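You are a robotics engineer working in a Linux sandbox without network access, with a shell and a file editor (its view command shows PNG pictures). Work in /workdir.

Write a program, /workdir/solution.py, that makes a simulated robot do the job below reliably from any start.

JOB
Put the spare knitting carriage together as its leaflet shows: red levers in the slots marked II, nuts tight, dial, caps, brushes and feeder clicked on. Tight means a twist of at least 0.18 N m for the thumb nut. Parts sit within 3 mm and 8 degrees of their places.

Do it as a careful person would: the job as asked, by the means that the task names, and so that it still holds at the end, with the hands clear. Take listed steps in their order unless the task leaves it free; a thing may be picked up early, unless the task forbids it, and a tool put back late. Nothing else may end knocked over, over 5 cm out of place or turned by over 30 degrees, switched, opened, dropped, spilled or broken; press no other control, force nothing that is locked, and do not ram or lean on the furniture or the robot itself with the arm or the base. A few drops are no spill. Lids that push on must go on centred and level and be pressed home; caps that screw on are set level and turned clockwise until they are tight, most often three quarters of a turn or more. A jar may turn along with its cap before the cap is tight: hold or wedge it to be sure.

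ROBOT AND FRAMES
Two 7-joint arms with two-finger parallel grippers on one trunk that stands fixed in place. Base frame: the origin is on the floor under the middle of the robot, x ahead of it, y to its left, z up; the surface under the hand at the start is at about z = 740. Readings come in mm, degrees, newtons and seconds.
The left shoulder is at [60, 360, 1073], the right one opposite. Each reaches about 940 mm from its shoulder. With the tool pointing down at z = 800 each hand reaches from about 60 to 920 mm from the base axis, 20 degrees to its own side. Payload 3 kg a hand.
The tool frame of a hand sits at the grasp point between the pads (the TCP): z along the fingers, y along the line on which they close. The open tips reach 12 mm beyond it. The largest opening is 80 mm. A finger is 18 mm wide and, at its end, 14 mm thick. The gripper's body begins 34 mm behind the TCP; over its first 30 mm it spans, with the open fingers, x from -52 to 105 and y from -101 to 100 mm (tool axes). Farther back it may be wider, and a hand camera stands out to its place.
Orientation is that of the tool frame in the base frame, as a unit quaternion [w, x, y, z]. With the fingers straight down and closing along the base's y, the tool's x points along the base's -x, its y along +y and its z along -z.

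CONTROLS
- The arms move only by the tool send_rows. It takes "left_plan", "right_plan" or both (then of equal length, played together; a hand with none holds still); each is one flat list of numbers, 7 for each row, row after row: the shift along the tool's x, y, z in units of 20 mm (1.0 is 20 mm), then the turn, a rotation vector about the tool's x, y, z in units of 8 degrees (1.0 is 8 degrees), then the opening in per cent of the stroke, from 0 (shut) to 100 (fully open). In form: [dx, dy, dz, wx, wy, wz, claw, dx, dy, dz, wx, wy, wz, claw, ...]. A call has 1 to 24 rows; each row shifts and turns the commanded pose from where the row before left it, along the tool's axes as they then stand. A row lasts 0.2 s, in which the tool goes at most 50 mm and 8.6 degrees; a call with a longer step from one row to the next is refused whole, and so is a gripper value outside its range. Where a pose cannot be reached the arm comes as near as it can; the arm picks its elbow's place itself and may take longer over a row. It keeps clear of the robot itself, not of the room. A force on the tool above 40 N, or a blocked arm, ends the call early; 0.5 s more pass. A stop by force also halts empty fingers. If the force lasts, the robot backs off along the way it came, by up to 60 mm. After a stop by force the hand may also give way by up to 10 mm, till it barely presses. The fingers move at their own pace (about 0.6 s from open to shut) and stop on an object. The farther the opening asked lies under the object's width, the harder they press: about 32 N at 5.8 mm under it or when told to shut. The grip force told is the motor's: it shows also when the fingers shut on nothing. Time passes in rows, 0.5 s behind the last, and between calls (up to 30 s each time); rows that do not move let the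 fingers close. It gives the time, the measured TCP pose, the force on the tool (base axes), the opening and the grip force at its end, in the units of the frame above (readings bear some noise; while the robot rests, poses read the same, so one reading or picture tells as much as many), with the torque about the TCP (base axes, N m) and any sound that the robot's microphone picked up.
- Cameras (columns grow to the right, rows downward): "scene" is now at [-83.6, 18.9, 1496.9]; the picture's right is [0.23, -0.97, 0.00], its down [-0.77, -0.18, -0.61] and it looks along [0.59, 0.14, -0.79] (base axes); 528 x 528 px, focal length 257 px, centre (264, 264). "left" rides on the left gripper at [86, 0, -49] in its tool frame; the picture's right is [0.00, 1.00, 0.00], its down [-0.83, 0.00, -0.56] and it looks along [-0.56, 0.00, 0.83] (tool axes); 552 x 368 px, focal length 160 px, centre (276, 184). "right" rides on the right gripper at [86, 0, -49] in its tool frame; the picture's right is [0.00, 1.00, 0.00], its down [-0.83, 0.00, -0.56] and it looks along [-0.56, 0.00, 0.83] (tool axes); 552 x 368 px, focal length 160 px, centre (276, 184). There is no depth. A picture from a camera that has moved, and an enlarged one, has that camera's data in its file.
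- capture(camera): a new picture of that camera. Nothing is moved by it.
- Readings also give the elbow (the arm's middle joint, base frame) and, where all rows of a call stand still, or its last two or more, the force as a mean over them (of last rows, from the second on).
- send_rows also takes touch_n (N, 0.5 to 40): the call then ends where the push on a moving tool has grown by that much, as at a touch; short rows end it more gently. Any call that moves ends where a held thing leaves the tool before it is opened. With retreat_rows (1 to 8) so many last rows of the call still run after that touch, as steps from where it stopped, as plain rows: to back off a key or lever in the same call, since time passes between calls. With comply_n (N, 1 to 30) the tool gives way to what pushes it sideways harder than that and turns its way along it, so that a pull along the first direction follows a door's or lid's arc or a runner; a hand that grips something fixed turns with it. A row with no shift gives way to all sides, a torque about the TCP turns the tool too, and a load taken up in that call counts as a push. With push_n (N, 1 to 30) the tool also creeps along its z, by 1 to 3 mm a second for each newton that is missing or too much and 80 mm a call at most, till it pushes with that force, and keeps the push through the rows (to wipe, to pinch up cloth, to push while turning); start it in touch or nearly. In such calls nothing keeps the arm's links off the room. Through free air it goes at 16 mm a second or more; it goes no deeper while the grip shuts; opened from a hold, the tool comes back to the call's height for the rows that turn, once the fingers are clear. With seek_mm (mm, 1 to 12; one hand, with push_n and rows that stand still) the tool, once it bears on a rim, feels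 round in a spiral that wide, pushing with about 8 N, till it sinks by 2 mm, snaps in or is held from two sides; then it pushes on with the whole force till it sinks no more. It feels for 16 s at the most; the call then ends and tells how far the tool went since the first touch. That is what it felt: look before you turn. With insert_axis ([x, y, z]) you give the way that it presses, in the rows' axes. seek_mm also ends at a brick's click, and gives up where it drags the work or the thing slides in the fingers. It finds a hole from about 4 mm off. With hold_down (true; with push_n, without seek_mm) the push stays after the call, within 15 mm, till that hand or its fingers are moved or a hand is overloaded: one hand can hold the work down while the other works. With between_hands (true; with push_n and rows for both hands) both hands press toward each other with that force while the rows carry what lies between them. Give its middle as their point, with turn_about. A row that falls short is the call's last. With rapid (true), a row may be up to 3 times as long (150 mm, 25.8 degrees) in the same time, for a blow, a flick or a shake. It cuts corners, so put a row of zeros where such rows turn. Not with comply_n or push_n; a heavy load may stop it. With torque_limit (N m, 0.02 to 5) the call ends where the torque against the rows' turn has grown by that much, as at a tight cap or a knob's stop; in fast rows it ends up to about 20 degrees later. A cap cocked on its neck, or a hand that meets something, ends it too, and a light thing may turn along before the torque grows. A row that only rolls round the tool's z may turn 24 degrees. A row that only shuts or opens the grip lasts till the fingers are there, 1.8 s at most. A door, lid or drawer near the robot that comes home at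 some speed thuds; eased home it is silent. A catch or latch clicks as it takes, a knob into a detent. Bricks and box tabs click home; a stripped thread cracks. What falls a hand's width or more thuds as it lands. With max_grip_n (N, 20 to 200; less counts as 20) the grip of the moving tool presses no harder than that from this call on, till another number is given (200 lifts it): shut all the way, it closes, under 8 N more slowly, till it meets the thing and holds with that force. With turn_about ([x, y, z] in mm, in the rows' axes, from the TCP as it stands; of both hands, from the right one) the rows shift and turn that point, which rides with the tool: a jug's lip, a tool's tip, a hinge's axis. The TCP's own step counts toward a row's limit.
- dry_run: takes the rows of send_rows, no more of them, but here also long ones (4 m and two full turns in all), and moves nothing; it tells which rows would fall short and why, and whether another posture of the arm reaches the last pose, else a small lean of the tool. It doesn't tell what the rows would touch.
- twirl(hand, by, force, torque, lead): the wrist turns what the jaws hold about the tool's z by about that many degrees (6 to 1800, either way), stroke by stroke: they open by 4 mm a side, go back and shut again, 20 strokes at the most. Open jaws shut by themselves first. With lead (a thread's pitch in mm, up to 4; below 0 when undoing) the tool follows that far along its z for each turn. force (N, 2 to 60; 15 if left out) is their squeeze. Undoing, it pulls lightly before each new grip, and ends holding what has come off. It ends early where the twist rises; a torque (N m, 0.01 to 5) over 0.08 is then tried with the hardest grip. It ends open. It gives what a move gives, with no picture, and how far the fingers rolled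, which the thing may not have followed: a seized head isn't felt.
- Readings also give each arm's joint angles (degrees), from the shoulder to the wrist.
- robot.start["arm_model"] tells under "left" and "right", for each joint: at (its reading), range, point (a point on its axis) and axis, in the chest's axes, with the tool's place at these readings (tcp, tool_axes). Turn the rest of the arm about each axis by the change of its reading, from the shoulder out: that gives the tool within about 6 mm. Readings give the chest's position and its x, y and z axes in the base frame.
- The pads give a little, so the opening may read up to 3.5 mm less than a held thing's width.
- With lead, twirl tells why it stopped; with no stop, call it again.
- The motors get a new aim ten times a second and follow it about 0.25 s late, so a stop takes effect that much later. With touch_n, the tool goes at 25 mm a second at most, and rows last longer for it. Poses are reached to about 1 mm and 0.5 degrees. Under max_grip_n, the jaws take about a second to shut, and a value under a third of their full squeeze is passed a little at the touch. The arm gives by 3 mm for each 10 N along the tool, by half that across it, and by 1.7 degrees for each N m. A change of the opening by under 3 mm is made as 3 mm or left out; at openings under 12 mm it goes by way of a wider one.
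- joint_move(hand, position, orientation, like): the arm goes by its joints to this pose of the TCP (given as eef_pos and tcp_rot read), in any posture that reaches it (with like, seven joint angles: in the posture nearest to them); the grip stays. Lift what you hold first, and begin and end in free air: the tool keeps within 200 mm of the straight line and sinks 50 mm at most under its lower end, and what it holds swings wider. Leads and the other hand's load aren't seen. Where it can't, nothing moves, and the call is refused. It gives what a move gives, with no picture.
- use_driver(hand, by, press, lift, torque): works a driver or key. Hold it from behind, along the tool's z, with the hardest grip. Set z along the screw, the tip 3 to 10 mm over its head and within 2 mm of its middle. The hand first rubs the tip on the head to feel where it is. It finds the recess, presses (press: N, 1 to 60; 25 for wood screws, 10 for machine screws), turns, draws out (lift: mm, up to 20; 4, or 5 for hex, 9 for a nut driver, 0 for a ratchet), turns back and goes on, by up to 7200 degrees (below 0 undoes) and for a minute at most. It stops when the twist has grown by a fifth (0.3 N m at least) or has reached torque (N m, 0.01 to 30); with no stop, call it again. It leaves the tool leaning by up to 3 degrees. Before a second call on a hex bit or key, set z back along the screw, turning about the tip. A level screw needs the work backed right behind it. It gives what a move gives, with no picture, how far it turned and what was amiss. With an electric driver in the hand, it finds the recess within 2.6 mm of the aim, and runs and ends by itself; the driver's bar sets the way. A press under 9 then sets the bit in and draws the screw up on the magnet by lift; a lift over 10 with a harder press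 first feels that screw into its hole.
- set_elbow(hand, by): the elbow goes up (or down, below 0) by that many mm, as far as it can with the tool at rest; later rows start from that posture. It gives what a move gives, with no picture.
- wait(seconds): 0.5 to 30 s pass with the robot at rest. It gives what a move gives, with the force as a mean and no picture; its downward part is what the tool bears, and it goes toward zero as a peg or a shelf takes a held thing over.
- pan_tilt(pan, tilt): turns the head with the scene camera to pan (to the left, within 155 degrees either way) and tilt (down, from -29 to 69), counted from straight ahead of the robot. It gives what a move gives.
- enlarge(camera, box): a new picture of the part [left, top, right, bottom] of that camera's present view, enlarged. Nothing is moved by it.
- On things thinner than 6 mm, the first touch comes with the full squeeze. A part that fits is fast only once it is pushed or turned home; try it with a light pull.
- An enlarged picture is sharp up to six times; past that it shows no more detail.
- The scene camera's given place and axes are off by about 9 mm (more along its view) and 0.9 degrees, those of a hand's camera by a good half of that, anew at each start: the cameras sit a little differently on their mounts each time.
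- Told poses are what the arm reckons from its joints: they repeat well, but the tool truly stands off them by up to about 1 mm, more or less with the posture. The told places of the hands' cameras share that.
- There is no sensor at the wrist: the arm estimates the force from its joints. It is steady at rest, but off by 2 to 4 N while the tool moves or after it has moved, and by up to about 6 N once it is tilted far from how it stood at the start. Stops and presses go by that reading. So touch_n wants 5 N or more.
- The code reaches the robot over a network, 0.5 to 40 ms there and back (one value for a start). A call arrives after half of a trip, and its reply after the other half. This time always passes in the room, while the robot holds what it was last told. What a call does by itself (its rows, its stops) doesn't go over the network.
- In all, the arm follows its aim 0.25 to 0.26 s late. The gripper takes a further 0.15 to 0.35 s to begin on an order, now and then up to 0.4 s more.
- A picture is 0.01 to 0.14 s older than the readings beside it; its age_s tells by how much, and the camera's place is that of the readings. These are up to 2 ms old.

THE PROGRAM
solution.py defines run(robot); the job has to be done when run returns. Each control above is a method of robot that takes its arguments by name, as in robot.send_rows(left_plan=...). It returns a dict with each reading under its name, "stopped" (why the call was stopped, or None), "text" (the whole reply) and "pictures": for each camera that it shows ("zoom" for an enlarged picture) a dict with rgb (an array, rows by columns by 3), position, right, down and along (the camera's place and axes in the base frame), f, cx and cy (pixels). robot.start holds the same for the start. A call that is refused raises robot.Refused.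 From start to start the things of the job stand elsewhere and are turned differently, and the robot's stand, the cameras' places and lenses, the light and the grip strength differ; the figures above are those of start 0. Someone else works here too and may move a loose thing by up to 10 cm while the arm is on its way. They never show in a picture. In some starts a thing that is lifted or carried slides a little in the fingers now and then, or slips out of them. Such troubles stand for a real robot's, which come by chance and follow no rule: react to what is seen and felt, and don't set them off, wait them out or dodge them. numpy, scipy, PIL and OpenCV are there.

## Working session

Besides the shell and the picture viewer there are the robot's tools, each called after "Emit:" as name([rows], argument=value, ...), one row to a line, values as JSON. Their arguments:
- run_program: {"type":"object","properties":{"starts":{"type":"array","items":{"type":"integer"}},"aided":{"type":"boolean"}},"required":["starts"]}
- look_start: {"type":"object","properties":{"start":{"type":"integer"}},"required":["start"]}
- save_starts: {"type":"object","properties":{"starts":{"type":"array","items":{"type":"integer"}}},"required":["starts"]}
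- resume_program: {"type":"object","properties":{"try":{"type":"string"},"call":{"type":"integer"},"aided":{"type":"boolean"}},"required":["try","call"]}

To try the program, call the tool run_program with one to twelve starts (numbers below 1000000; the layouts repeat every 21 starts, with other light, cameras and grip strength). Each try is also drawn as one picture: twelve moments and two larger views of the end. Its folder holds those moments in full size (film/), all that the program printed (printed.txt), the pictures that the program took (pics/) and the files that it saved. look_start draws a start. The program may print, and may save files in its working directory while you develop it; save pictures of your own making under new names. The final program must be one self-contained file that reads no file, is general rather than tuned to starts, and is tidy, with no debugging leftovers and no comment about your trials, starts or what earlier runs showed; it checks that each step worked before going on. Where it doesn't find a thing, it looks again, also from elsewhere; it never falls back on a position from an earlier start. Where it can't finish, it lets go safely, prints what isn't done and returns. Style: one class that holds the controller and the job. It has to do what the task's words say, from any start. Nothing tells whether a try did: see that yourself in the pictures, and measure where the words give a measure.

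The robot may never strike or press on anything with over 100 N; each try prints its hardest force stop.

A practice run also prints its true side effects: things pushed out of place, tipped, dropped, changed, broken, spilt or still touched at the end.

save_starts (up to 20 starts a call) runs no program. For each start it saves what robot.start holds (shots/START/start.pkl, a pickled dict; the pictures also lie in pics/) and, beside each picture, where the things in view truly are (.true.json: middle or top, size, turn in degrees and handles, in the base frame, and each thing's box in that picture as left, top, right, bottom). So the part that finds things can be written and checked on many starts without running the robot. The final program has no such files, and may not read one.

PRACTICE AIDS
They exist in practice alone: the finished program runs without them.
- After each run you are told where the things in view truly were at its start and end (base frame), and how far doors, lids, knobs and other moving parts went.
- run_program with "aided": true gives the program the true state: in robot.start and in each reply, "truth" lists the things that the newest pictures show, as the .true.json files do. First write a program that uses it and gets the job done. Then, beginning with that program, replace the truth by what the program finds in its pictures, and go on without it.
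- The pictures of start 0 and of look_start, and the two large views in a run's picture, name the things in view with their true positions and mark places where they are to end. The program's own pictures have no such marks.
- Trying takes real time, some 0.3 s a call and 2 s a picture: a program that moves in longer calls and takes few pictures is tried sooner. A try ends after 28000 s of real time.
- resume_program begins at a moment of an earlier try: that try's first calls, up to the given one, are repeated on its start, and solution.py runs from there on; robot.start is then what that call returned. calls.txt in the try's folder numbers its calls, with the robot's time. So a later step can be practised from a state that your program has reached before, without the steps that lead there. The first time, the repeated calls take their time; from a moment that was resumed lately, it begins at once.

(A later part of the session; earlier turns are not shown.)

```bash
cd /workdir && cat src/c_things.py
```

```text
# ---------------------------------------------------------------- the kit (each part: origin on its underside)

def trapezoid(x0, half0, x1, half1, y=0.0):
    return np.array([[x0, y - half0], [x1, y - half1], [x1, y + half1], [x0, y + half0]], float)


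def turned_part(radius, z0, z1, chamfer, x=0.0, y=0.0, **style):
    return lathe([(radius, z0), (radius, z1 - chamfer), (radius - chamfer, z1)], x, y, creases=False, **style)


def pockets():
    """Yields the base's pockets for the cams and levers, each as its outline and the thickness of its wall."""
    yield trapezoid(40.4, 10.3, 67.7, 29.2), 2.95
    for side in (1, -1):
        ends = sorted((65.4 * side, 110.6 * side))
        yield from ((trapezoid(-20.55, 19.9, 8.65, 9.45, 36 * side), 2.95), (rect(-15.1, -2.9, *ends), 2),
                    (rect(-0.1, 12.1, *ends), 2), (rect(52.4, 67.6, *ends), 2.9))


def base_shape():
    """The carriage's base plate: origin at the foot of the centre post, x to the rear, y to the left."""
    return join(mark(rect(-36, 84, -125.7, 125.7), 0), mark(rect(-94, -36, -60, 60), -1),
                *[rim(inner, wall, 0, 3.9, 1.1, 1.3, creases=False, polarity=1) for inner, wall in pockets()],
                *[turned_part(4, 0, 41, 1, x, y) for x, y in ((0, 0), (36, 68), (36, -68))],
                *[turned_part(3, 0, 14.5, 1, -71, y) for y in (43, -43)])


def lever_shape(width):
    half = width / 2
    return join(block(rect(-half, half, -22, 22), 0, 5.6, 0.6), block(rect(-half, half, 9, 21), 5.6, 32, 1.2))


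def cover_shape():
    return join(prism(rect(-36, 84, -90, 90), 20.5, 23.3), prism(rect(-36, -33, -90, 90), 0, 20.5),
                prism(rect(81, 84, -90, 90), 0, 20.5), block(rect(30, 44, -24, 24), 23.3, 38, 2),
                rim(rect(59.4, 78.6, -9.6, 9.6), 2.5, 23.3, 27), mark(trapezoid(-34, 3.9, -27.3, 0.1), 23.3),
                *[mark(circle(4.7, x, y), 23.3) for x, y in ((0, 0), (36, 68), (36, -68))])


def handle_shape():
    shapes = [moved(lathe([(8.8, -31), (8.8, 31)], sides=24, creases=False), pose((0, 0, 43.6), (-90, 0, 0)))]
    for side in (1, -1):
        shapes += [prism(rect(-12, 12, *sorted((34 * side, 80 * side))), 0, 7.3), mark(circle(4.8, 0, 68 * side), 7.3),
                   lathe([(5.2, 7.3), (5.2, 32)], 0, 42 * side, creases=False)]
    return join(*shapes)


def sinker_shape():
    half = np.array([[6, 60], [-15.3, 101.2], [-32, 98.8], [-40.8, 88]])
    plain = dict(creases=False)
    plate = join(prism(np.concatenate([half, half[::-1] * [1, -1]]), 0, 2, **plain),
                 prism(rect(6, 15, -60, 60), 0, 2, **plain))
    return join(without_edges(plate, lambda a, b: (a[0] == 6) & (b[0] == 6)),
                prism(rect(13, 15, -60, 60), 2, 14, **plain), *[mark(circle(3.7, 0, y), 2) for y in (43, -43)],
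                turned_part(4, 2, 11, 1.2, -26, 0), *[turned_part(3, 2, 11, 1.2, -24, y) for y in (81, -81)])


def grip(x, y, yaw, width, face, tips=None, skew=0):
    """A way to hold a part: where, the hand's yaw, the width between the pads and the heights that they may touch.

    Tips is the fingertips' height for fitting the part; without it the grip only serves for fetching, for which
    the hand may also be askew by so many degrees. Without either, it only serves for a part that has fallen over.
    """
    return [dict(at=(x, y), yaw=yaw + turn, width=width, face=face, tips=tips, skew=skew, stand=np.eye(4))
            for turn in (0, 180)]


def fallen_grip(y, z, roll, width, face, yaw=0):
    """A grip for a part that has fallen over, given in a frame that is shifted and rolled against the part's."""
    return [dict(way, stand=pose((0, y, z), (roll, 0, 0))) for way in grip(0, 0, yaw, width, face, None, None)]


def lever_grips(width):
    return (grip(0, 15, 0, 12, (12, 31), 17, 40) + grip(0, 15, 90, width, (12, 31), 17, 40)
            + fallen_grip(15, 2, 90, width, (-7, 7), 90) + fallen_grip(-13, 2.8, 90, width, (-9, 9), 90)
            + fallen_grip(-12, 2.8, 90, 5.6, (-10, 10)) + fallen_grip(15, 16, 90, 32, (-6, 6))
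            + fallen_grip(0, 0, 0, 44, (0, 6)))


def round_grip(width, face, tips):
    return grip(0, 0, 0, width, face, tips)[:1] + grip(0, 0, ROUND / 2, width, face)[:1]


def points_on(shape, gap=5.0):
    """Points along all of a shape's edges."""
    points = np.concatenate([np.linspace(a, b, int(np.linalg.norm(b - a) / gap) + 2)
                             for a, b in zip(shape['a'], shape['b'])])
    return points[np.unique(np.round(points / 2), axis=0, return_index=True)[1]]


def kind(shape, colour, grips, spin=360, ends='unlike'):
    """A kind of part, which looks the same when turned by spin degrees.

    Its upper and lower ends are 'unlike', 'alike', or alike but that the lower one is 'bored'. Centre is its centre
    of mass, and sag is how far it may sink in the fingers.
    """
    size, hulls = np.ptp(shape['a'], axis=0).max(), [ConvexHull(solid['corners']) for solid in shape['solids']]
    return dict(shape=shape, colour=colour, grips=grips, spin=spin, ends=ends, size=size, sag=12 + size / 15,
                middle=(shape['a'].min(0) + shape['a'].max(0)) / 2, cloud=points_on(shape),
                centre=np.average([hull.points.mean(0) for hull in hulls], 0, [hull.volume for hull in hulls]))


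ROUND = 15
KINDS = {
    'stitch cam': kind(block(trapezoid(-14, 19, 14, 9), 0, 15, 0.65), 'orange',
                       grip(0, 0, 90, 28, (2, 15), 6, 24) + grip(-11, 0, 0, 37.5, (2, 15), None, 8)
                       + fallen_grip(0, 7.5, 90, 15, (-7, 7)), ends='alike'),
    'raising cam': kind(block(trapezoid(-13, 28, 13, 10), 0, 15, 0.5), 'yellow',
                        grip(0, 0, 90, 26, (2, 15), 6, 24) + grip(-11, 0, 0, 55, (2, 15), None, 8)
                        + fallen_grip(0, 7.5, 90, 15, (-7, 7)), ends='alike'),
    'hold lever': kind(lever_shape(11), 'red', lever_grips(11)),
    'slip lever': kind(lever_shape(14), 'teal', lever_grips(14)),
    'cover': kind(cover_shape(), 'pale', grip(37, 0, 0, 48, (25.5, 38), 25.5) + grip(37, 0, 90, 14, (28.5, 38), 28.5)),
    'tripper': kind(join(block(rect(-9, 9, -9, 9), 0, 18, 0.6),
                         prism(trapezoid(9, 4.8, 25, 1.5), 9.1, 14.9, creases=False)), 'blue',
                    grip(0, 0, 0, 18, (2, 18), 6, 32) + grip(8, 0, 90, 34, (3, 13), None, 8)
                    + fallen_grip(0, 9, 90, 18, (-8, 8))),
    'ring': kind(join(turned_part(26, 0, 8, 0.9), mark(circle(4.5), 8)), 'teal', round_grip(52, (1.5, 8), 2.2), ROUND,
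                 'alike'),
    'dial': kind(turned_part(22, 0, 17, 1.3), 'pale', round_grip(44, (2, 17), 5) + fallen_grip(0, 8.5, 90, 17, (-9, 9)),
                 ROUND, 'bored'),
    'handle': kind(handle_shape(), 'pale', grip(0, 0, 90, 17.6, (31, 52), 34.6, 24)[:1]
                   + grip(0, 21, 90, 17.6, (31, 52), None, 24) + grip(0, 66, 90, 24, (1.5, 7), None, 16)
                   + grip(0, 42, 0, 10.4, (10, 30), None, None) + grip(0, 57, 0, 46, (0.5, 7), None, None)
                   + fallen_grip(0, 43.6, 90, 17.6, (-20, 20)) + fallen_grip(64, 3.65, 90, 7.3, (-10, 10)), 180),
    'cap': kind(turned_part(9, 0, 16, 1.35, polarity=1), 'black',
                round_grip(18, (2, 16), 4) + fallen_grip(0, 8, 90, 16, (-7, 7)), ROUND, 'bored'),
    'sinker plate': kind(sinker_shape(), 'pale', grip(-26, 0, 0, 8, (3.2, 11), 3.2) + grip(-26, 0, 45, 8, (3.2, 11))
                         + grip(-26, 0, -45, 8, (3.2, 11))),
    'nut': kind(join(lathe([(8.05, 0), (8.05, 6.85)], creases=False), turned_part(13, 6.85, 20, 1),
                     mark(circle(3.3), 20), mark(circle(3.3), 0, -1), mark(circle(8), 0, -1)), 'pale',
                round_grip(26, (4, 20), 11) + fallen_grip(0, 20, 180, 16, (16, 21))
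                + fallen_grip(0, 10, 90, 20, (-7, 7)), ROUND),
    'feeder': kind(join(turned_part(10, 0, 18, 1.15), lathe([(4.46, 18), (8.1, 27)]), mark(circle(2.8), 27)),
                   'green', round_grip(20, (2, 18), 5) + fallen_grip(0, 13.5, 90, 27, (-7, 7)), ROUND),
    'brush': kind(join(lathe([(16.75, 0.6), (16.75, 3.7)], creases=False), turned_part(8, 3.7, 18.7, 1.5)), 'pale',
                  round_grip(16, (6, 18), 6) + fallen_grip(0, 0, 0, 33.5, (0.2, 4)), ROUND),
}
BASE = base_shape()
BASE_HEIGHT = 22.0
LEAFLET = moved(prism(rect(0, 296, -214, 214), -1, 0, creases=False), pose(turn=(0, -62, 0)))
LEAFLET_FOOT = without_edges(moved(prism(rect(0, 140, -214, 214), -1, 0, creases=False), pose(turn=(0, -62, 0))),
                             lambda a, b: (a[2] > 50) & (b[2] > 50))
# What the hands keep clear of: the base on its board, the wall behind it, and the leaflet with its box.
BOARD = join(*[prism(rect(*sides), -BASE_HEIGHT, top) for *sides, top in (
    (-108, 98, -140, 140, -9), (-37, 97, -139, 139, 0), (-95, -37, -61, 61, -0.5), (-48, -37, 86, 139, 0),
    (-48, -37, -139, -86, 0))])
BOARD_AND_WALL = join(BOARD, prism(rect(353, 600, -1100, 1100), 0, 900))
BASE_BULK = join(BASE, BOARD_AND_WALL, prism(rect(-1, 25, -163, 163), -BASE_HEIGHT, -16),
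                 *[prism(grown(inner, wall), 0, 4) for inner, wall in pockets()])
LEAFLET_BULK = join(*[prism(rect(x, 230, -216, 216), 0, (x + 3) * np.tan(np.radians(62))) for x in range(-2, 140, 3)])
# Left of the base stand the sinker plate's wooden rest and, beyond this many mm, another kit.
REST_ZONE, REST_HEIGHT = ring(rect(-240, -90, 70, 420), 0), 12
OTHER_KIT = 520


def grounded(name, T):
    """A part's pose, shifted so that it stands on the ground with its middle over the origin."""
    lowest = min(apply(T, KINDS[name]['shape']['a'])[:, 2].min(), T[2, 3])
    return pose(-np.append(apply(T, KINDS[name]['middle'])[:2], lowest)) @ T


def lying(name, up):
    """The pose of a part on the ground with this direction of its own pointing up."""
    axis = unit(np.cross(up, (0, 0, 1)) + (1e-6, 0, 0))
    return grounded(name, pose(turn=axis * np.degrees(np.arccos(np.clip(unit(up)[2], -1, 1)))))


def settled(name, T):
    """Where a part that is let go at T comes to rest, if it only tips about the y axis."""
    x, _, z = T[:3, :3] @ (KINDS[name]['shape']['a'] - KINDS[name]['centre']).T

    def height(angle):
        return (x * np.sin(np.radians(angle)) - z * np.cos(np.radians(angle))).max()

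    angle, step = 0, min((1, -1), key=height)
    while height(angle + step) < height(angle):
        angle += step
    return grounded(name, pose(turn=(0, angle, 0)) @ T)


def pushed(name, T, height):
    """How a part at T lies after a push along x at this height over the ground: it slides or else tips over."""
    T = grounded(name, T)
    points, (x, _, z) = apply(T, KINDS[name]['cloud']), apply(T, KINDS[name]['centre'])
    stance = points[points[:, 2] < 2, 0].max() - x
    return T if stance > 0.45 * height else settled(name, pose(turn=(0, np.degrees(np.arctan2(stance, z)) + 8, 0)) @ T)


def turnings_due(name, T):
    """About how often a part at T has to be turned before it is upright."""
    tilt = min(tilt_of(T), 180 - tilt_of(T)) if KINDS[name]['ends'] == 'alike' else tilt_of(T)
    return int(tilt > 25) + int(tilt > 130)


@functools.cache
def resting(name):
    """The poses in which a part can lie on the ground, upright first."""
    part = KINDS[name]
    faces = ConvexHull(part['shape']['a'] - part['centre']).equations
    feet = -faces[:, 3:] * faces[:, :3]
    stable = faces[((feet @ faces[:, :3].T + faces[:, 3]).max(1) < 0.03) & (-faces[:, 3] < 2.8 * part['middle'][2])]
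    ups, poses = [], []
    for up in [(0, 0, 1), *-stable[np.argsort(-stable[:, 3]), :3]]:
        if all(np.dot(up, other) < 0.9 for other in ups):
            ups += [apply(flat(0, 0, 0, yaw), up) for yaw in range(0, 360, part['spin'])]
            poses.append(lying(name, up))
    return poses


def rocked(name, T, turn):
    """A part's pose, turned about its middle; by less where that would swing the ends of a long part far."""
    middle, corners = apply(T, KINDS[name]['middle']), apply(T, KINDS[name]['shape']['a'])
    swing = np.linalg.norm(np.cross(corners - middle, unit(turn)), axis=1).max()
    return turned_about(middle, turn * 35 / max(swing, 35)) @ T


@functools.cache
def attitudes(name, fallen=False, leaning=False):
    """Poses to try for a part over the origin: upright at any yaw, also fallen over, also leaning on something."""
    part, poses = KINDS[name], []
    gap, sides = (15, 6) if part['size'] < 100 else (6, 4)
    leans = [np.zeros(3)] + list(ring(circle(28, sides=sides), 0)) * leaning
    for T, lean in itertools.product(resting(name)[:None if fallen else 1], leans):
        T = rocked(name, T, lean)
        span = part['spin'] if abs(T[2, 2]) > 0.999 else 360
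        if part['spin'] != ROUND or all(abs(tilt_of(T) - tilt_of(other)) > 10 for other in poses):
            poses += [flat(0, 0, 0, yaw) @ T for yaw in range(0, span, gap)]
    return poses


def middle_of(thing):
    return apply(thing['pose'], KINDS[thing['kind']]['middle'])


def cloud_of(thing):
    return apply(thing['pose'], KINDS[thing['kind']]['cloud'])


def solids_of(things):
    return [solid for thing in things for solid in moved(KINDS[thing['kind']]['shape'], thing['pose'])['solids']]


def footprint(thing):
    return cv2.convexHull(cloud_of(thing)[:, :2].astype(np.float32))


def misplacement(name, T, goal):
    """How far a part at T is from its goal, as a share of the 3 mm and 8 degrees that are allowed."""
    spin = KINDS[name]['spin']
    turn = min(angle_between(T @ flat(0, 0, 0, yaw), goal) for yaw in range(0, 360, 2 if spin == ROUND else spin))
    return max(distance(T, goal) / 3, turn / 8)


def overlap(one, other):
    """Whether two things, as they were seen, would take up the same place."""
    return cv2.intersectConvexConvex(footprint(one), footprint(other))[0] > 60


def leaflet_steps(slot):
    """The leaflet's steps, given the x of the slots marked II.

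    Each has a part and its place on the base or on an earlier part, the height above that place at which the part
    first meets its guides, and the pin that it goes over, if one shows. A nut's place is the top of its thread.
    """
    def step(name, on, x, y, z, yaw, entry, how='lay', pin=None):
        return dict(kind=name, on=on, place=flat(x, y, z, yaw), entry=entry, how=how, pin=pin)

    def pin_top(radius, top, chamfer):
        return without_edges(turned_part(radius, top - 8, top, chamfer), lambda a, b: a[2] + b[2] < 2 * top - 15)

    post, stud = pin_top(4, 9, 1), pin_top(3, 6.5, 1)
    return [step('stitch cam', 'base', -6, 36, 0, 0, 4), step('stitch cam', 'base', -6, -36, 0, 0, 4),
            step('raising cam', 'base', 54, 0, 0, 180, 4),
            step('hold lever', 'base', slot, 88, 0, 0, 4), step('hold lever', 'base', slot, -88, 0, 180, 4),
            step('slip lever', 'base', 60, 88, 0, 0, 4), step('slip lever', 'base', 60, -88, 0, 180, 4),
            step('cover', 'base', 0, 0, 0, 0, 21),
            step('tripper', 'cover', 69, 0, 24, 0, 4), step('ring', 'base', 0, 0, 24, 0, 18),
            step('dial', 'base', 0, 0, 32, 0, 10, 'click'),
            step('handle', 'base', 36, 0, 24, 0, 18),
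            *[step('cap', 'base', 36, y, 32, 0, 10, 'click', post) for y in (68, -68)],
            step('sinker plate', 'base', -71, 0, 0, 0, 15),
            *[step('nut', 'base', -71, y, 8, 0, 7, 'screw', stud) for y in (-43, 43)],
            step('feeder', 'sinker plate', -26, 0, 2, 0, 10, 'click', turned_part(4, 0, 9, 1.2)),
            *[step('brush', 'sinker plate', -24, y, 2, 0, 10, 'click', turned_part(3, 0, 9, 1.2)) for y in (81, -81)]]


SLOTS = (-9, 6)     # x of the two slots for a hold lever
THREAD = 6.0        # how far a nut runs down its stud, a mm to the turn
NUT_TIPS = 15.5     # how high over the base the fingertips stay on a nut, to clear the sinker plate's flange
NUT_CLEAR, NUT_LIGHT = 33.0, 21.0       # openings at which the fingers pass round a nut, and hold it lightly
TIGHT = 0.22        # N m; 0.18 are asked for, and the reading is noisy


# ---------------------------------------------------------------- the robot's hands

HANDS = ('left', 'right')
DOWN = np.diag([-1.0, 1.0, -1.0, 1.0])
WRIST_MIDDLE = {'left': -45, 'right': 45}
WRIST = np.array([(x, y, z) for x, z in circle(56, -88, -207, 12) for y in range(-100, 101, 20)])


def hand_pose(position, yaw, pitch=0.0):
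    """Fingers down; at yaw 0 they close along y and the camera is on the near side. Pitch raises the camera."""
    return pose(position, (0, 0, yaw)) @ pose(turn=(0, pitch, 0)) @ DOWN


def hand_pieces(opening):
    """The gripper in its tool frame, as stacks of (outline, z); the camera's own housing comes last."""
    pieces = []
    for side in (1, -1):
        def section(half_x, inner, outer, z):
            return rect(-half_x, half_x, *sorted((side * (opening / 2 + inner), side * (opening / 2 + outer)))), z
        pieces += [[section(9, 0, 15, -6.5), section(9, 0, 15, 12)],
                   [section(10.5, 7, 26, -22), section(9, 9, 16, -6.5)],
                   [section(11, 7, 26, -35), section(10.5, 7, 26, -22)]]
    return pieces + [[(rect(-24, 24, -101, 101), -55), (rect(-15, 15, -101, 101), -34.5)],
                     [(rect(-31, 31, -101, 101), -115), (rect(-24, 24, -101, 101), -55)],
                     [(rect(-54, -24, -17, 17), -88), (rect(-54, -24, -17, 17), -48)],
                     [(rect(-36, 36, -101, 101), -158), (rect(-33, 33, -101, 101), -115)],
                     [(circle(56, sides=12), -280), (circle(54, sides=12), -102)],
                     [(rect(24, 112, -17, 17), -115), (rect(72, 112, -17, 17), -48)]]


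@functools.cache
def hand_shape(opening):
    """What of the gripper can hide things from its camera."""
    return join(*[loft([ring(*level) for level in piece]) for piece in hand_pieces(opening)[:7]])


@functools.cache
def hand_cloud(opening):
    """Points all over the gripper, closest on the fingers."""
    points = []
    for (top, z0), (bottom, z1) in hand_pieces(opening):
        gap = 3.0 if z1 > -30 else 7.0 if z1 > -100 else 20.0
        low = ring(bottom, z1)
        outlines = [ring(top, z0) * t + low * (1 - t) for t in np.linspace(0, 1, int((z1 - z0) / gap) + 2)]
        outlines += [low.mean(0) * t + low * (1 - t) for t in np.linspace(0, 1, int(np.ptp(bottom, 0).min() / gap) + 2)]
        for outline in outlines:
            for a, b in zip(outline, np.roll(outline, -1, 0)):
                points.append(np.linspace(a, b, int(np.linalg.norm(b - a) / gap) + 1, endpoint=False))
    return np.concatenate(points)


def shoulder(hand):
    return np.array([60.0, 360.0 if hand == 'left' else -360.0, 1073.0])


def nearer_hand(point):
    return min(HANDS, key=lambda hand: np.linalg.norm(point - shoulder(hand)))


def bearing(hand, point):
    """The direction from a hand's shoulder to a point, as a yaw."""
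    x, y, _ = point - shoulder(hand)
    return np.degrees(np.arctan2(y, x))


def arm_posture(hand, T):
    """With the arm in one plane and its tool at T: the mm it could still stretch, and its wrist's bend and roll."""
    x, y, z = T[:3, :3].T @ (T[:3, 3] - shoulder(hand))
    out, down = np.hypot(x, y) - 88, z - 207
    span = np.hypot(out, down)
    forearm = np.arctan2(down, out) + np.arccos(min((span ** 2 + 392.8 ** 2 - 326.6 ** 2) / (2 * 392.8 * span), 1))
    return 719.4 - span, 77.9 - np.degrees(forearm), wrap(np.degrees(np.arctan2(-y, -x)) - WRIST_MIDDLE[hand])


def spare_reach(hand, T):
    return arm_posture(hand, T)[0]


def wrist_cloud(hand, T):
    """Points (tool frame) on the arm's wrist, which stands off the tool's axis toward the shoulder."""
    x, y = unit((T[:3, :3].T @ (T[:3, 3] - shoulder(hand)))[:2])
    return WRIST @ np.array([[x, y, 0], [-y, x, 0], [0, 0, 1]])


def wrist_roll(hand, T):
    """The hand's roll, counted from the middle of the wrist's range, and its lean as a level rotation vector."""
    x, y, z, w = Rotation.from_matrix((T @ DOWN)[:3, :3]).as_quat()
    yaw = np.degrees(2 * np.arctan2(z, w))
    roll = arm_posture(hand, T)[2]
    return roll + wrap(yaw - middle_yaw(hand, T[:3, 3]) - roll), turn_of(T @ DOWN @ flat(0, 0, 0, -yaw))


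def middle_yaw(hand, position):
    return bearing(hand, position) + WRIST_MIDDLE[hand]


def rolls(angle, opening):
    """Rows that bring the fingers to an opening and then roll the tool by an angle."""
    count, rest = int(np.ceil(abs(angle) / 23.5)), [[0, 0, 0, 0, 0, 0, opening / 0.8]]
    return rest + [[0, 0, 0, 0, 0, angle / count / 8, opening / 0.8] for _ in range(count)] + rest


def slid(held, change):
    """A held part's pose in the tool's frame, shifted and turned about the middle of the pads."""
    return pose(change[:3]) @ turned_about((0, 0, 5), change[3:]) @ held


RELEASE = 8.0       # by how much the fingers open to let a fitted part go
# The hand's pitch as it takes a fallen part and as it sets it down.
TURNINGS = ([pair[::order] for pair in ((-28, 48), (-22, 44), (-12, 48), (-28, 30)) for order in (1, -1)]
            + [(-28, 56), (0, 48), (15, -28), (0, -28)] + [(pitch, pitch) for pitch in (0, 15, -15, 28, -28, 44)])
PUSH, DRAW = 22.0, 55.0     # how far the fingertips push a part that they cannot take, or draw one from afar


def hold_at(name, way, pitch, roll, skew, fetching):
    """A grip with the hand at these angles, or None if the pads would miss the part.

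    Hold is the tool's pose in the part's frame, and drift is how the closing fingers move the part.
    """
    T = flat(0, 0, 0, way['yaw'] + skew) @ pose(turn=(roll, 0, 0)) @ hand_pose((0, 0, 0), 0, pitch)
    opening = way['width'] + 14 + 0.25 * abs(skew) + 0.4 * abs(roll)
    tips = apply(T, ring(rect(-9, 9, -way['width'] / 2, way['width'] / 2), 12))[:, 2]
    outer = apply(T, ring(rect(-9, 9, -opening / 2 - 15, opening / 2 + 15), 12))[:, 2]
    z = max((way['face'][0] if fetching else way['tips']) - tips.min(), 1.5 - outer.min())
    if opening > 80 or roll and z + max(tips[:2].min(), tips[2:].min()) > way['face'][1] - 6:
        return None
    pad, spin = apply(T, (0, 0, 3 if abs(pitch) < 20 else 6)), KINDS[name]['spin']
    cost = ((0.3 if fetching else 0.9) * abs(pitch) + (0.4 if name == 'handle' else 1.2) * abs(roll) + 0.4 * abs(skew)
            + (6 + 0.2 * way['at'][1]) * (way['tips'] is None and spin != ROUND))
    return dict(hold=pose((*(way['at'] - pad[:2]), z)) @ T, drift=turned_about((*way['at'], 0), (0, 0, skew)),
                angles=(pitch, roll, skew),  #DEV
                width=way['width'], opening=opening, cost=cost, spin=spin, release=np.eye(4), rest=np.eye(4))


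def tight_holds(plain, high):
    """Variants of a hold for tight places: narrow, higher up, or beside the part so that a finger draws it in."""
    hold, opening, cost = plain['hold'], plain['opening'], plain['cost']
    for up in (0, high):
        for ahead in (0, 5, -5) if tilt_of(hold @ DOWN) < 20 else (0,):
            yield dict(plain, hold=lifted(hold, up) @ pose((ahead, 0, 0)), opening=opening - 7,
                       angles=plain['angles'] + (up, ahead),  #DEV
                       cost=cost + 10 + abs(ahead))
    for aside, up in itertools.product((12, -12, 24, -24), (0, high / 2)):
        if opening + 2 * abs(aside) - 4 <= 80:
            yield dict(plain, hold=lifted(hold, up) @ pose((0, aside, 0)), opening=opening + 2 * abs(aside) - 4,
                       angles=plain['angles'] + (up, 0, aside),  #DEV
                       drift=pose(aside * hold[:3, 1]) @ plain['drift'], cost=cost + 10 + 0.6 * abs(aside) + up)


@functools.cache
def holds(name, fetching):
    """The ways to have the hand on an upright part, cheapest first.

    A part that is only fetched may be held low, with the hand leaning far and not square to its faces.
    """
    out, most_roll = [], 35 if name == 'handle' else 21
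    for way in KINDS[name]['grips']:
        angles = []
        if fetching and way['skew'] is not None:
            angles = itertools.product((0, 15, -15, 28, -28, 37, 44, 50), range(-most_roll, most_roll + 1, 7),
                                       range(-way['skew'], way['skew'] + 1, 8))
        elif way['tips'] is not None:
            angles = [(pitch, 0, 0) for pitch in ((0,) if name == 'nut' else (0, 8, -8, 16, -16))]
        for pitch, roll, skew in angles:
            plain = hold_at(name, way, pitch, roll, skew, fetching)
            if plain:
                out.append(plain)
                if fetching and not roll and KINDS[name]['size'] < 100:
                    out += tight_holds(plain, max(0, way['face'][1] - way['face'][0] - 5 - abs(pitch) / 10))
    return sorted(out, key=lambda way: way['cost'])


def passes(name, T, way):
    """Whether the open hand can come down into this hold on a part at T without meeting the part itself."""
    cloud = apply(way['hold'], hand_cloud(round(way['opening'])))
    return not hidden(cloud, 1e4 * T[2, :3], KINDS[name]['shape']['solids'], 0).any()


def deepest_bites(way, hand, taken, released, opening):
    """Yields places (grip's frame) for a hand that is turned so, with how much of the part it has between its pads.

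    The best place comes first. The hand has to clear the ground with the grip's frame at both poses.
    """
    low, high = way['face']
    places = lattice(np.arange(-15, 15.1), [0], np.arange(low - 10, high + 15))
    cloud = apply(hand, hand_cloud(round(opening)))
    clear = np.minimum(*(apply(T, places)[:, 2] + (cloud @ T[2, :3]).min() for T in (taken, released))) > 1.3
    if low > 5:     # the part may be wider below the face
        clear &= places[:, 2] + apply(hand, lattice([-9, 9], [0], [-6.5, 12]))[:, 2].min() > low - 2
    x, _, z = np.moveaxis((lattice([0], [0], np.arange(low, high)) - places[:, None]) @ hand[:3, :3], -1, 0)
    bite = np.clip(np.minimum(9 - abs(x), 9 - abs(z - 3)), 0, 4).sum(1) * clear
    while bite.max() > 8:
        yield places[bite.argmax()], bite.max()
        bite = bite * (np.linalg.norm(places - places[bite.argmax()], axis=1) > 3.5)


@functools.cache
def turning_holds(name, up):
    """Ways to hold a part that has fallen over, and to set it down nearer upright or else just as it lies.

    Up is the direction of its own that points up. Release is its pose as it is let go, and rest what it falls to.
    """
    part, T, out = KINDS[name], lying(name, up), []
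    grips, spins, free_spin = part['grips'], range(0, 360, part['spin']), 360
    if part['spin'] == ROUND:
        grips = [way for way in grips if way['yaw'] == 0]
        spins = np.degrees(np.arctan2(up[1], up[0])) + np.array([0, 180])
        free_spin = ROUND if up[2] < -0.98 else 360
    for way, spin, (take, put) in itertools.product(grips, spins, TURNINGS):
        frame = flat(0, 0, 0, spin) @ way['stand'] @ flat(*way['at'], 0, way['yaw'])
        x, roll, z = (T @ frame)[2, :3]
        lean = np.degrees(np.arctan2(-x, z))
        left = 0 if 0 <= lean / (take - put or 1e-9) <= 1 else wrap(lean + put - take)
        release = grounded(name, pose(turn=(0, left, 0)) @ inv(frame))
        rest = settled(name, pose(turn=(0, 3.5 * np.sign(take - put), 0)) @ release)
        if abs(roll) > 0.58 or take != put and turnings_due(name, rest) >= turnings_due(name, T):
            continue
        hand = hand_pose((0, 0, 0), 0, take - lean)
        bites = deepest_bites(way, hand, T @ frame, release @ frame, way['width'] + 14)
        for (place, bite), gap in itertools.product(itertools.islice(bites, 16 if take == put else 4), (14, 7, 26)):
            cost = (18 + 30 * turnings_due(name, rest) + 0.4 * angle_between(release, rest) + 30 * abs(roll)
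                    + 0.05 * abs(take) + 8 * (put > 50) + 120 / bite + 50 / way['width'] + abs(gap - 14) / 2)
            out.append(dict(hold=frame @ pose(place) @ hand, drift=np.eye(4), width=way['width'], cost=cost,
                            angles=(take, put, left, tilt_of(rest), bite, gap),  #DEV
                            opening=min(way['width'] + gap, 80), spin=free_spin, release=release, rest=rest))
    return out
```

```bash
cd /workdir && sed -n 1,300p src/d_job.py
```

```text
# ---------------------------------------------------------------- the controller and the job

MAP_CORNER, MAP_SIZE = np.array([0.0, -900.0]), (1300, 1900)
PARKED = {'left': (590, 560, 1100), 'right': (590, -520, 1100)}
# Pairs of places from which the left and the right hand look over the table.
OVERVIEWS = [((390, 400, 1170), (390, -230, 1170)), ((540, 520, 1130), (540, -400, 1130)),
             ((430, 250, 1130), (480, -110, 1130))]
PATIENCE = 40       # how many moves and searches may go by without another part being fitted


class Trouble(Exception):
    """A step did not go as it should."""


class Unreachable(Trouble):
    """The arm has no way to a pose, and has not set out."""


class Missing(Trouble):
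    """A part was not found anywhere."""


class Dropped(Exception):
    """The fingers have lost what they held."""


def cost_of(plan):
    return plan['cost'] if plan else np.inf


def hand_poses(plan):
    """Where a plan needs room for the hand."""
    if 'stroke' in plan:
        return [pose(share * plan['stroke']) @ plan['start'] for share in (0, 0.5, 1)]
    return [T @ plan['hold'] for T in [plan['start']] + [plan['goal']] * (not plan['fetching'])]


def without(things, thing):
    return [other for other in things if other is not thing]


class Job:
    def __init__(self, robot):
        self.robot = robot
        self.now = robot.start
        self.claw = {hand: 80.0 for hand in HANDS}
        self.aim = {hand: self.tcp(hand) for hand in HANDS}
        self.lens = {hand: make_view(robot.start['pictures'][hand], hand) for hand in HANDS}
        self.told_mount = {hand: inv(self.tcp(hand)) @ self.lens[hand]['told'] for hand in HANDS}
        self.mount = {hand: np.eye(4) for hand in HANDS}      # how each camera truly sits, against its told pose
        self.pictures_taken = {hand: 1 for hand in HANDS}
        self.wood = {hand: None for hand in HANDS}
        self.table = 740.0
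        self.base = self.leaflet = None
        self.steps = leaflet_steps(SLOTS[0])
        self.loose, self.fitted = [], []
        self.carrying = None        # the plan whose thing is in the fingers
        self.shunned = []           # hands and poses that have led to trouble
        self.heard = ''

    # ------------------------------------------------------------ moving

    def tcp(self, hand):
        w, x, y, z = self.now[hand + '_tcp_rot']
        return pose(self.now[hand + '_eef_pos'], Rotation.from_quat([x, y, z, w]).as_rotvec(degrees=True))

    def width(self, hand):
        return self.now[hand + '_gripper_width']

    def rows(self, hand, path, pace, turn=8.0):
        """Rows that take the tool through the poses, at most pace mm and turn degrees in each."""
        rows, at = [], self.aim[hand]
        for goal in path:
            start, count = at, int(max(distance(at, goal) / pace, angle_between(at, goal) / turn)) + 1
            for k in range(1, count + 1):
                after = between(start, goal, k / count)
                change, at = inv(at) @ after, after
                rows.append([*change[:3, 3] / 20, *turn_of(change) / 8, self.claw[hand] / 0.8])
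        return rows

    def still(self, hand, count):
        return [[0, 0, 0, 0, 0, 0, self.claw[hand] / 0.8]] * count

    def send(self, hand, rows, **options):
        """Plays the rows and tells why they were stopped, if they were."""
        for k in range(0, len(rows), 24):
            self.now = self.robot.send_rows(**{hand + '_plan': np.ravel(rows[k:k + 24]).tolist()}, **options)
            self.heard += self.now.get('heard') or ''
            for row in np.array(rows[k:k + 24]):
                self.aim[hand] = self.aim[hand] @ pose(20 * row[:3], 8 * row[3:6])
            stopped = self.now['stopped']
            if not stopped and not options and distance(self.aim[hand], self.tcp(hand)) > 8:
                stopped = 'the arm fell short'
            if stopped or 'push_n' in options:
                self.aim[hand] = self.tcp(hand)
            if self.carrying and self.carrying['hand'] == hand:
                if 'left the tool' in (stopped or '') or self.width(hand) < 2:
                    raise Dropped(f"the {self.carrying['thing']['kind']} slipped out of the fingers")
            if stopped:
                return stopped
        return None

    def move(self, hand, path, pace=40.0, **options):
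        return self.send(hand, self.rows(hand, path, pace) + self.still(hand, 1), **options)

    def rise(self, hand, by):
        """Takes the hand straight up, slowly at first."""
        self.move(hand, [lifted(self.aim[hand], 8)], 4)
        self.move(hand, [lifted(self.aim[hand], by - 8)], 20)

    def set_claw(self, hand, opening):
        self.claw[hand] = float(np.clip(opening, 0, 80))
        self.send(hand, self.still(hand, 3))

    def heights(self, things, bulk=BASE_BULK):
        """Height maps of the table with these things on it: with a small and with a generous margin round them."""
        solids = solids_of(things) + moved(bulk, self.base)['solids'] + moved(LEAFLET_BULK, self.leaflet)['solids']
        grid = np.full(MAP_SIZE, self.table, np.float32)
        for corners in sorted((solid['corners'] for solid in solids), key=lambda c: c[:, 2].max()):
            outline = cv2.convexHull(np.round((corners[:, :2] - MAP_CORNER)[:, ::-1]).astype(np.int32))
            cv2.fillConvexPoly(grid, outline, float(corners[:, 2].max()))
        return [cv2.dilate(grid, cv2.getStructuringElement(cv2.MORPH_ELLIPSE, (size, size))) for size in (3, 15)]

    def surroundings(self, thing=None):
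        return self.heights(without(self.loose + self.fitted, thing))

    def over_base(self, thing):
        x, y, _ = apply(inv(self.base), middle_of(thing))
        return bool(abs(x) < 110 and abs(y) < 145)

    @staticmethod
    def height_at(grid, points):
        cells = np.clip(np.round(points[..., :2] - MAP_CORNER).astype(int), 0, np.subtract(MAP_SIZE, 1))
        return grid[cells[..., 0], cells[..., 1]]

    def headroom(self, grid, T, cloud):
        """How far the points, given in the frame T, could sink before one meets something."""
        points = apply(T, cloud)
        return float((points[:, 2] - self.height_at(grid, points)).min())

    def fits(self, hand, T, opening, grids, room=1.0):
        """What speaks against having the hand at T, as a cost; infinite if it cannot be there."""
        (reach, bend, roll), cloud = arm_posture(hand, T), hand_cloud(round(opening))
        if T[2, 2] > -0.5 or not 1.5 < reach < 497 or bend < -20:
            return np.inf
        if any(self.headroom(grids[0], T, points) < room for points in (cloud[::20], cloud)):
            return np.inf
        roll, upright_roll = abs(roll), abs(wrist_roll(hand, T)[0])
        roll = max(min(roll, upright_roll), roll - min(0.3 * reach, 20))
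        if roll > 156 or self.headroom(grids[1], T, wrist_cloud(hand, T)) < 5:
            return np.inf
        cramped = self.headroom(grids[1], T, cloud) < room
        tried = sum(max(0, 30 - angle_between(T, other)) for who, other in self.shunned
                    if who == hand and distance(T, other) < 40)
        strained = 0.3 * max(0, 25 - reach) + 0.1 * max(0, roll - 130, -bend) + max(0, upright_roll - 156)
        return 8 * cramped + tried + strained + 0.02 * roll

    @contextlib.contextmanager
    def trying(self, hand, T):
        """If what follows runs into trouble, poses like this one cost more from then on."""
        try:
            yield
        except Trouble:
            self.shunned.append((hand, T))
            raise

    def route(self, hand, goal, grids, cloud, bend):
        """Poses from here to the goal, bent toward the robot, each as high as the things below require."""
        start = self.aim[hand]
        (roll0, lean0), (roll1, lean1) = wrist_roll(hand, start), wrist_roll(hand, goal)
        count = int(max(distance(start, goal) + 2 * bend, 3 * abs(roll1 - roll0),
                        3 * np.linalg.norm(lean1 - lean0)) / 10) + 2
        path, needed = [], []
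        for share in np.linspace(0, 1, count):
            position = start[:3, 3] + share * (goal[:3, 3] - start[:3, 3]) - (bend * np.sin(np.pi * share), 0, 0)
            yaw = middle_yaw(hand, position) + roll0 + share * (roll1 - roll0)
            T = pose(position, lean0 + share * (lean1 - lean0)) @ flat(0, 0, 0, yaw) @ DOWN
            for _ in range(2):
                short = min(15, spare_reach(hand, start), spare_reach(hand, goal)) - spare_reach(hand, T)
                T[:2, 3] -= max(short, 0) * unit((position - shoulder(hand))[:2])
            points = np.concatenate([cloud, wrist_cloud(hand, T)])
            room = self.headroom(grids[1], T, points)
            if room < -150:
                room = self.headroom(grids[0], T, points)
            path.append(T)
            needed.append(T[2, 3] + max(0, 10 - room))
        apart = np.abs(np.subtract.outer(np.arange(count), np.arange(count)))
        needed = (np.array(needed) - 8.0 * np.maximum(apart - 1, 0)).max(1)
        needed = np.minimum(np.maximum.accumulate(needed), np.maximum.accumulate(needed[::-1])[::-1])
        return [at_height(T, z) for T, z in zip(path, needed)] + [goal]

    def in_reach(self, hand, path):
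        rows = self.rows(hand, path[:-1:len(path) // 22 + 1] + path[-1:], 4000, 360)
        reply = self.robot.dry_run(**{hand + '_plan': np.ravel(rows).tolist()})
        if 'fall short' in reply['text']:  #DEV
            note('dry', reply['text'][:200])  #DEV
        return 'fall short' not in reply['text']

    def travel(self, hand, goal):
        """Goes to a pose in free air, over whatever is in the way."""
        load = self.carrying['thing'] if self.carrying and self.carrying['hand'] == hand else None
        cloud = hand_cloud(round(max(self.width(hand), self.claw[hand])))
        grids = self.surroundings(load)
        if load:
            part = KINDS[load['kind']]
            shadow = apply(self.tcp(hand) @ load['held'], part['cloud'])
            shadow[:, 2] = shadow[:, 2].min() - part['sag']
            cloud = np.concatenate([cloud, apply(load['held'], part['cloud']), apply(inv(self.tcp(hand)), shadow)])
        (x0, y0), _, (x1, y1), _ = apply(self.base, REST_ZONE)[:, :2].astype(int) - MAP_CORNER.astype(int)
        grids[1][x0:x1, y0:y1] = np.maximum(grids[1][x0:x1, y0:y1], self.table + REST_HEIGHT)
        routes = [self.route(hand, goal, grids, cloud, bend) for bend in (0, 60, 130, 220)]
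        tops = [max(T[2, 3] for T in path) for path in routes]
        order = sorted(range(len(routes)), key=lambda k: tops[k] + 0.6 * len(routes[k]))
        path = next((routes[k] for k in order if tops[k] < self.table + 480 and self.in_reach(hand, routes[k])), None)
        if not path:
            raise Unreachable(f'the {hand} hand has no way to {goal[:3, 3].round()}')
        inject(self, hand, path, load)  #DEV
        stopped = self.move(hand, path[:-2:2 if load else 4] + path[-2:], 25 if load else 48)
        if not stopped and distance(self.tcp(hand), goal) > 3:
            note('off by', self.tcp(hand)[:3, 3] - goal[:3, 3], self.now[hand + '_joint angles'])  #DEV
            self.aim[hand] = self.tcp(hand)
            stopped = self.move(hand, [goal], 10)
        if stopped or distance(self.tcp(hand), goal) > 6:
            note('joints', self.tcp(hand)[:3, 3], goal[:3, 3], self.now[hand + '_joint angles'])  #DEV
            raise Trouble(f'the {hand} hand did not arrive ({stopped})')
        self.aim[hand] = between(self.aim[hand], self.tcp(hand), 0.3)

    def park(self, hand):
        if distance(self.tcp(hand), hand_pose(PARKED[hand], 0)) > 30:
            self.travel(hand, hand_pose(PARKED[hand], 0))

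    def use(self, hand):
        """Takes the other hand out of this one's way, and untwists this arm if its elbow has wandered."""
        self.park(HANDS[hand == 'left'])
        if abs(self.now[hand + '_joint angles'][2]) > 50:
            self.park(hand)
            note('twisted', self.now[hand + '_joint angles'])  #DEV
            with contextlib.suppress(self.robot.Refused):
                self.now = self.robot.joint_move(hand=hand, position=list(PARKED[hand]), orientation=[0, 0, 1, 0],
                                                 like=[-18, 5, 0, 110, 0, 65, -18])
                self.aim[hand] = self.tcp(hand)

    # ------------------------------------------------------------ looking

    def camera(self, view):
        return view['told'] @ self.mount[view['hand']] @ view['turn']

    def photograph(self, hand, points, margin=0.0, screens=()):
        """A picture by this hand's camera, enlarged to the points (base frame) and a margin round them.

        The gripper hides part of the view, and so may the things that are given as screens.
        """
        lens, eye = self.lens[hand], self.told_mount[hand] @ self.mount[hand]
        to_camera = inv(self.tcp(hand) @ eye)
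        seen = apply(to_camera, points)
        uv, pad = project(lens, seen), margin * lens['f'] / np.maximum(seen[:, 2:], 30)
        full = np.array(lens['rgb'].shape[1::-1])
        low, high = np.clip((uv - pad).min(0), 0, full), np.clip((uv + pad).max(0), 0, full)
        half = full / 2 * np.clip(((high - low) / full).max(), 1 / 6, 1)
        middle = np.clip((low + high) / 2, half, full - half)
        box = np.round([*middle - half, *middle + half]).astype(int).tolist()
        view = make_view(self.robot.enlarge(camera=hand, box=box)['pictures']['zoom'], hand, self.wood[hand])
        view['screens'] = (moved(hand_shape(round(self.width(hand))), inv(eye))['solids']
                           + solids_of([dict(thing, pose=to_camera @ thing['pose']) for thing in screens]))
        if self.pictures_taken[hand] < 12:
            self.pictures_taken[hand] += 1
            self.told_mount[hand] = between(self.told_mount[hand], inv(self.tcp(hand)) @ view['told'],
                                            1 / self.pictures_taken[hand])
        view['tcp'] = view['told'] @ inv(self.told_mount[hand])
        self.aim[hand] = between(self.aim[hand], view['tcp'], 0.5)
        return view

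    def score(self, views, name, T, shifts=np.zeros((1, 3)), step=2):
        """How well the pictures show such a part at T, moved by each of the shifts."""
        part = KINDS[name]
        return sum(score_shifts(view, self.camera(view), part['shape'], T, shifts, step,
                                colour_mask(view, part['colour'])) for view in views) / len(views)

    def best_of(self, views, name, poses, shifts, step):
        """The poses, each at the best of the shifts, as (score, pose) and best first."""
        table = [self.score(views, name, T, shifts, step) for T in poses]
        return sorted(((scores.max(), pose(shifts[scores.argmax()]) @ T) for scores, T in zip(table, poses)),
                      key=lambda option: -option[0])

    def refine(self, views, shape, T, sigma, reaches, count=250):
        """A shape's pose, fitted to the pictures from a guess, and the share of its edges that they confirm."""
        cameras = [inv(self.camera(view)) for view in views]
        change, shares = fit_edges(views, shape, lambda x: [C @ nudged(T, x) for C in cameras], sigma, reaches, count)
        return nudged(T, change), float(np.mean(shares))

    def pinpoint(self, view, shape, T, *settings):
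        """Refines a pose in one picture; if that confirms little, also from guesses a few mm to each side."""
        first = self.refine([view], shape, T, *settings)
        if first[1] > 0.65:
            return first
        others = [self.refine([view], shape, pose((x, y, 0)) @ T, *settings) for x, y in circle(3, sides=6)]
        return max([first] + others, key=lambda option: option[1] + 0.1 * (option is first))
```

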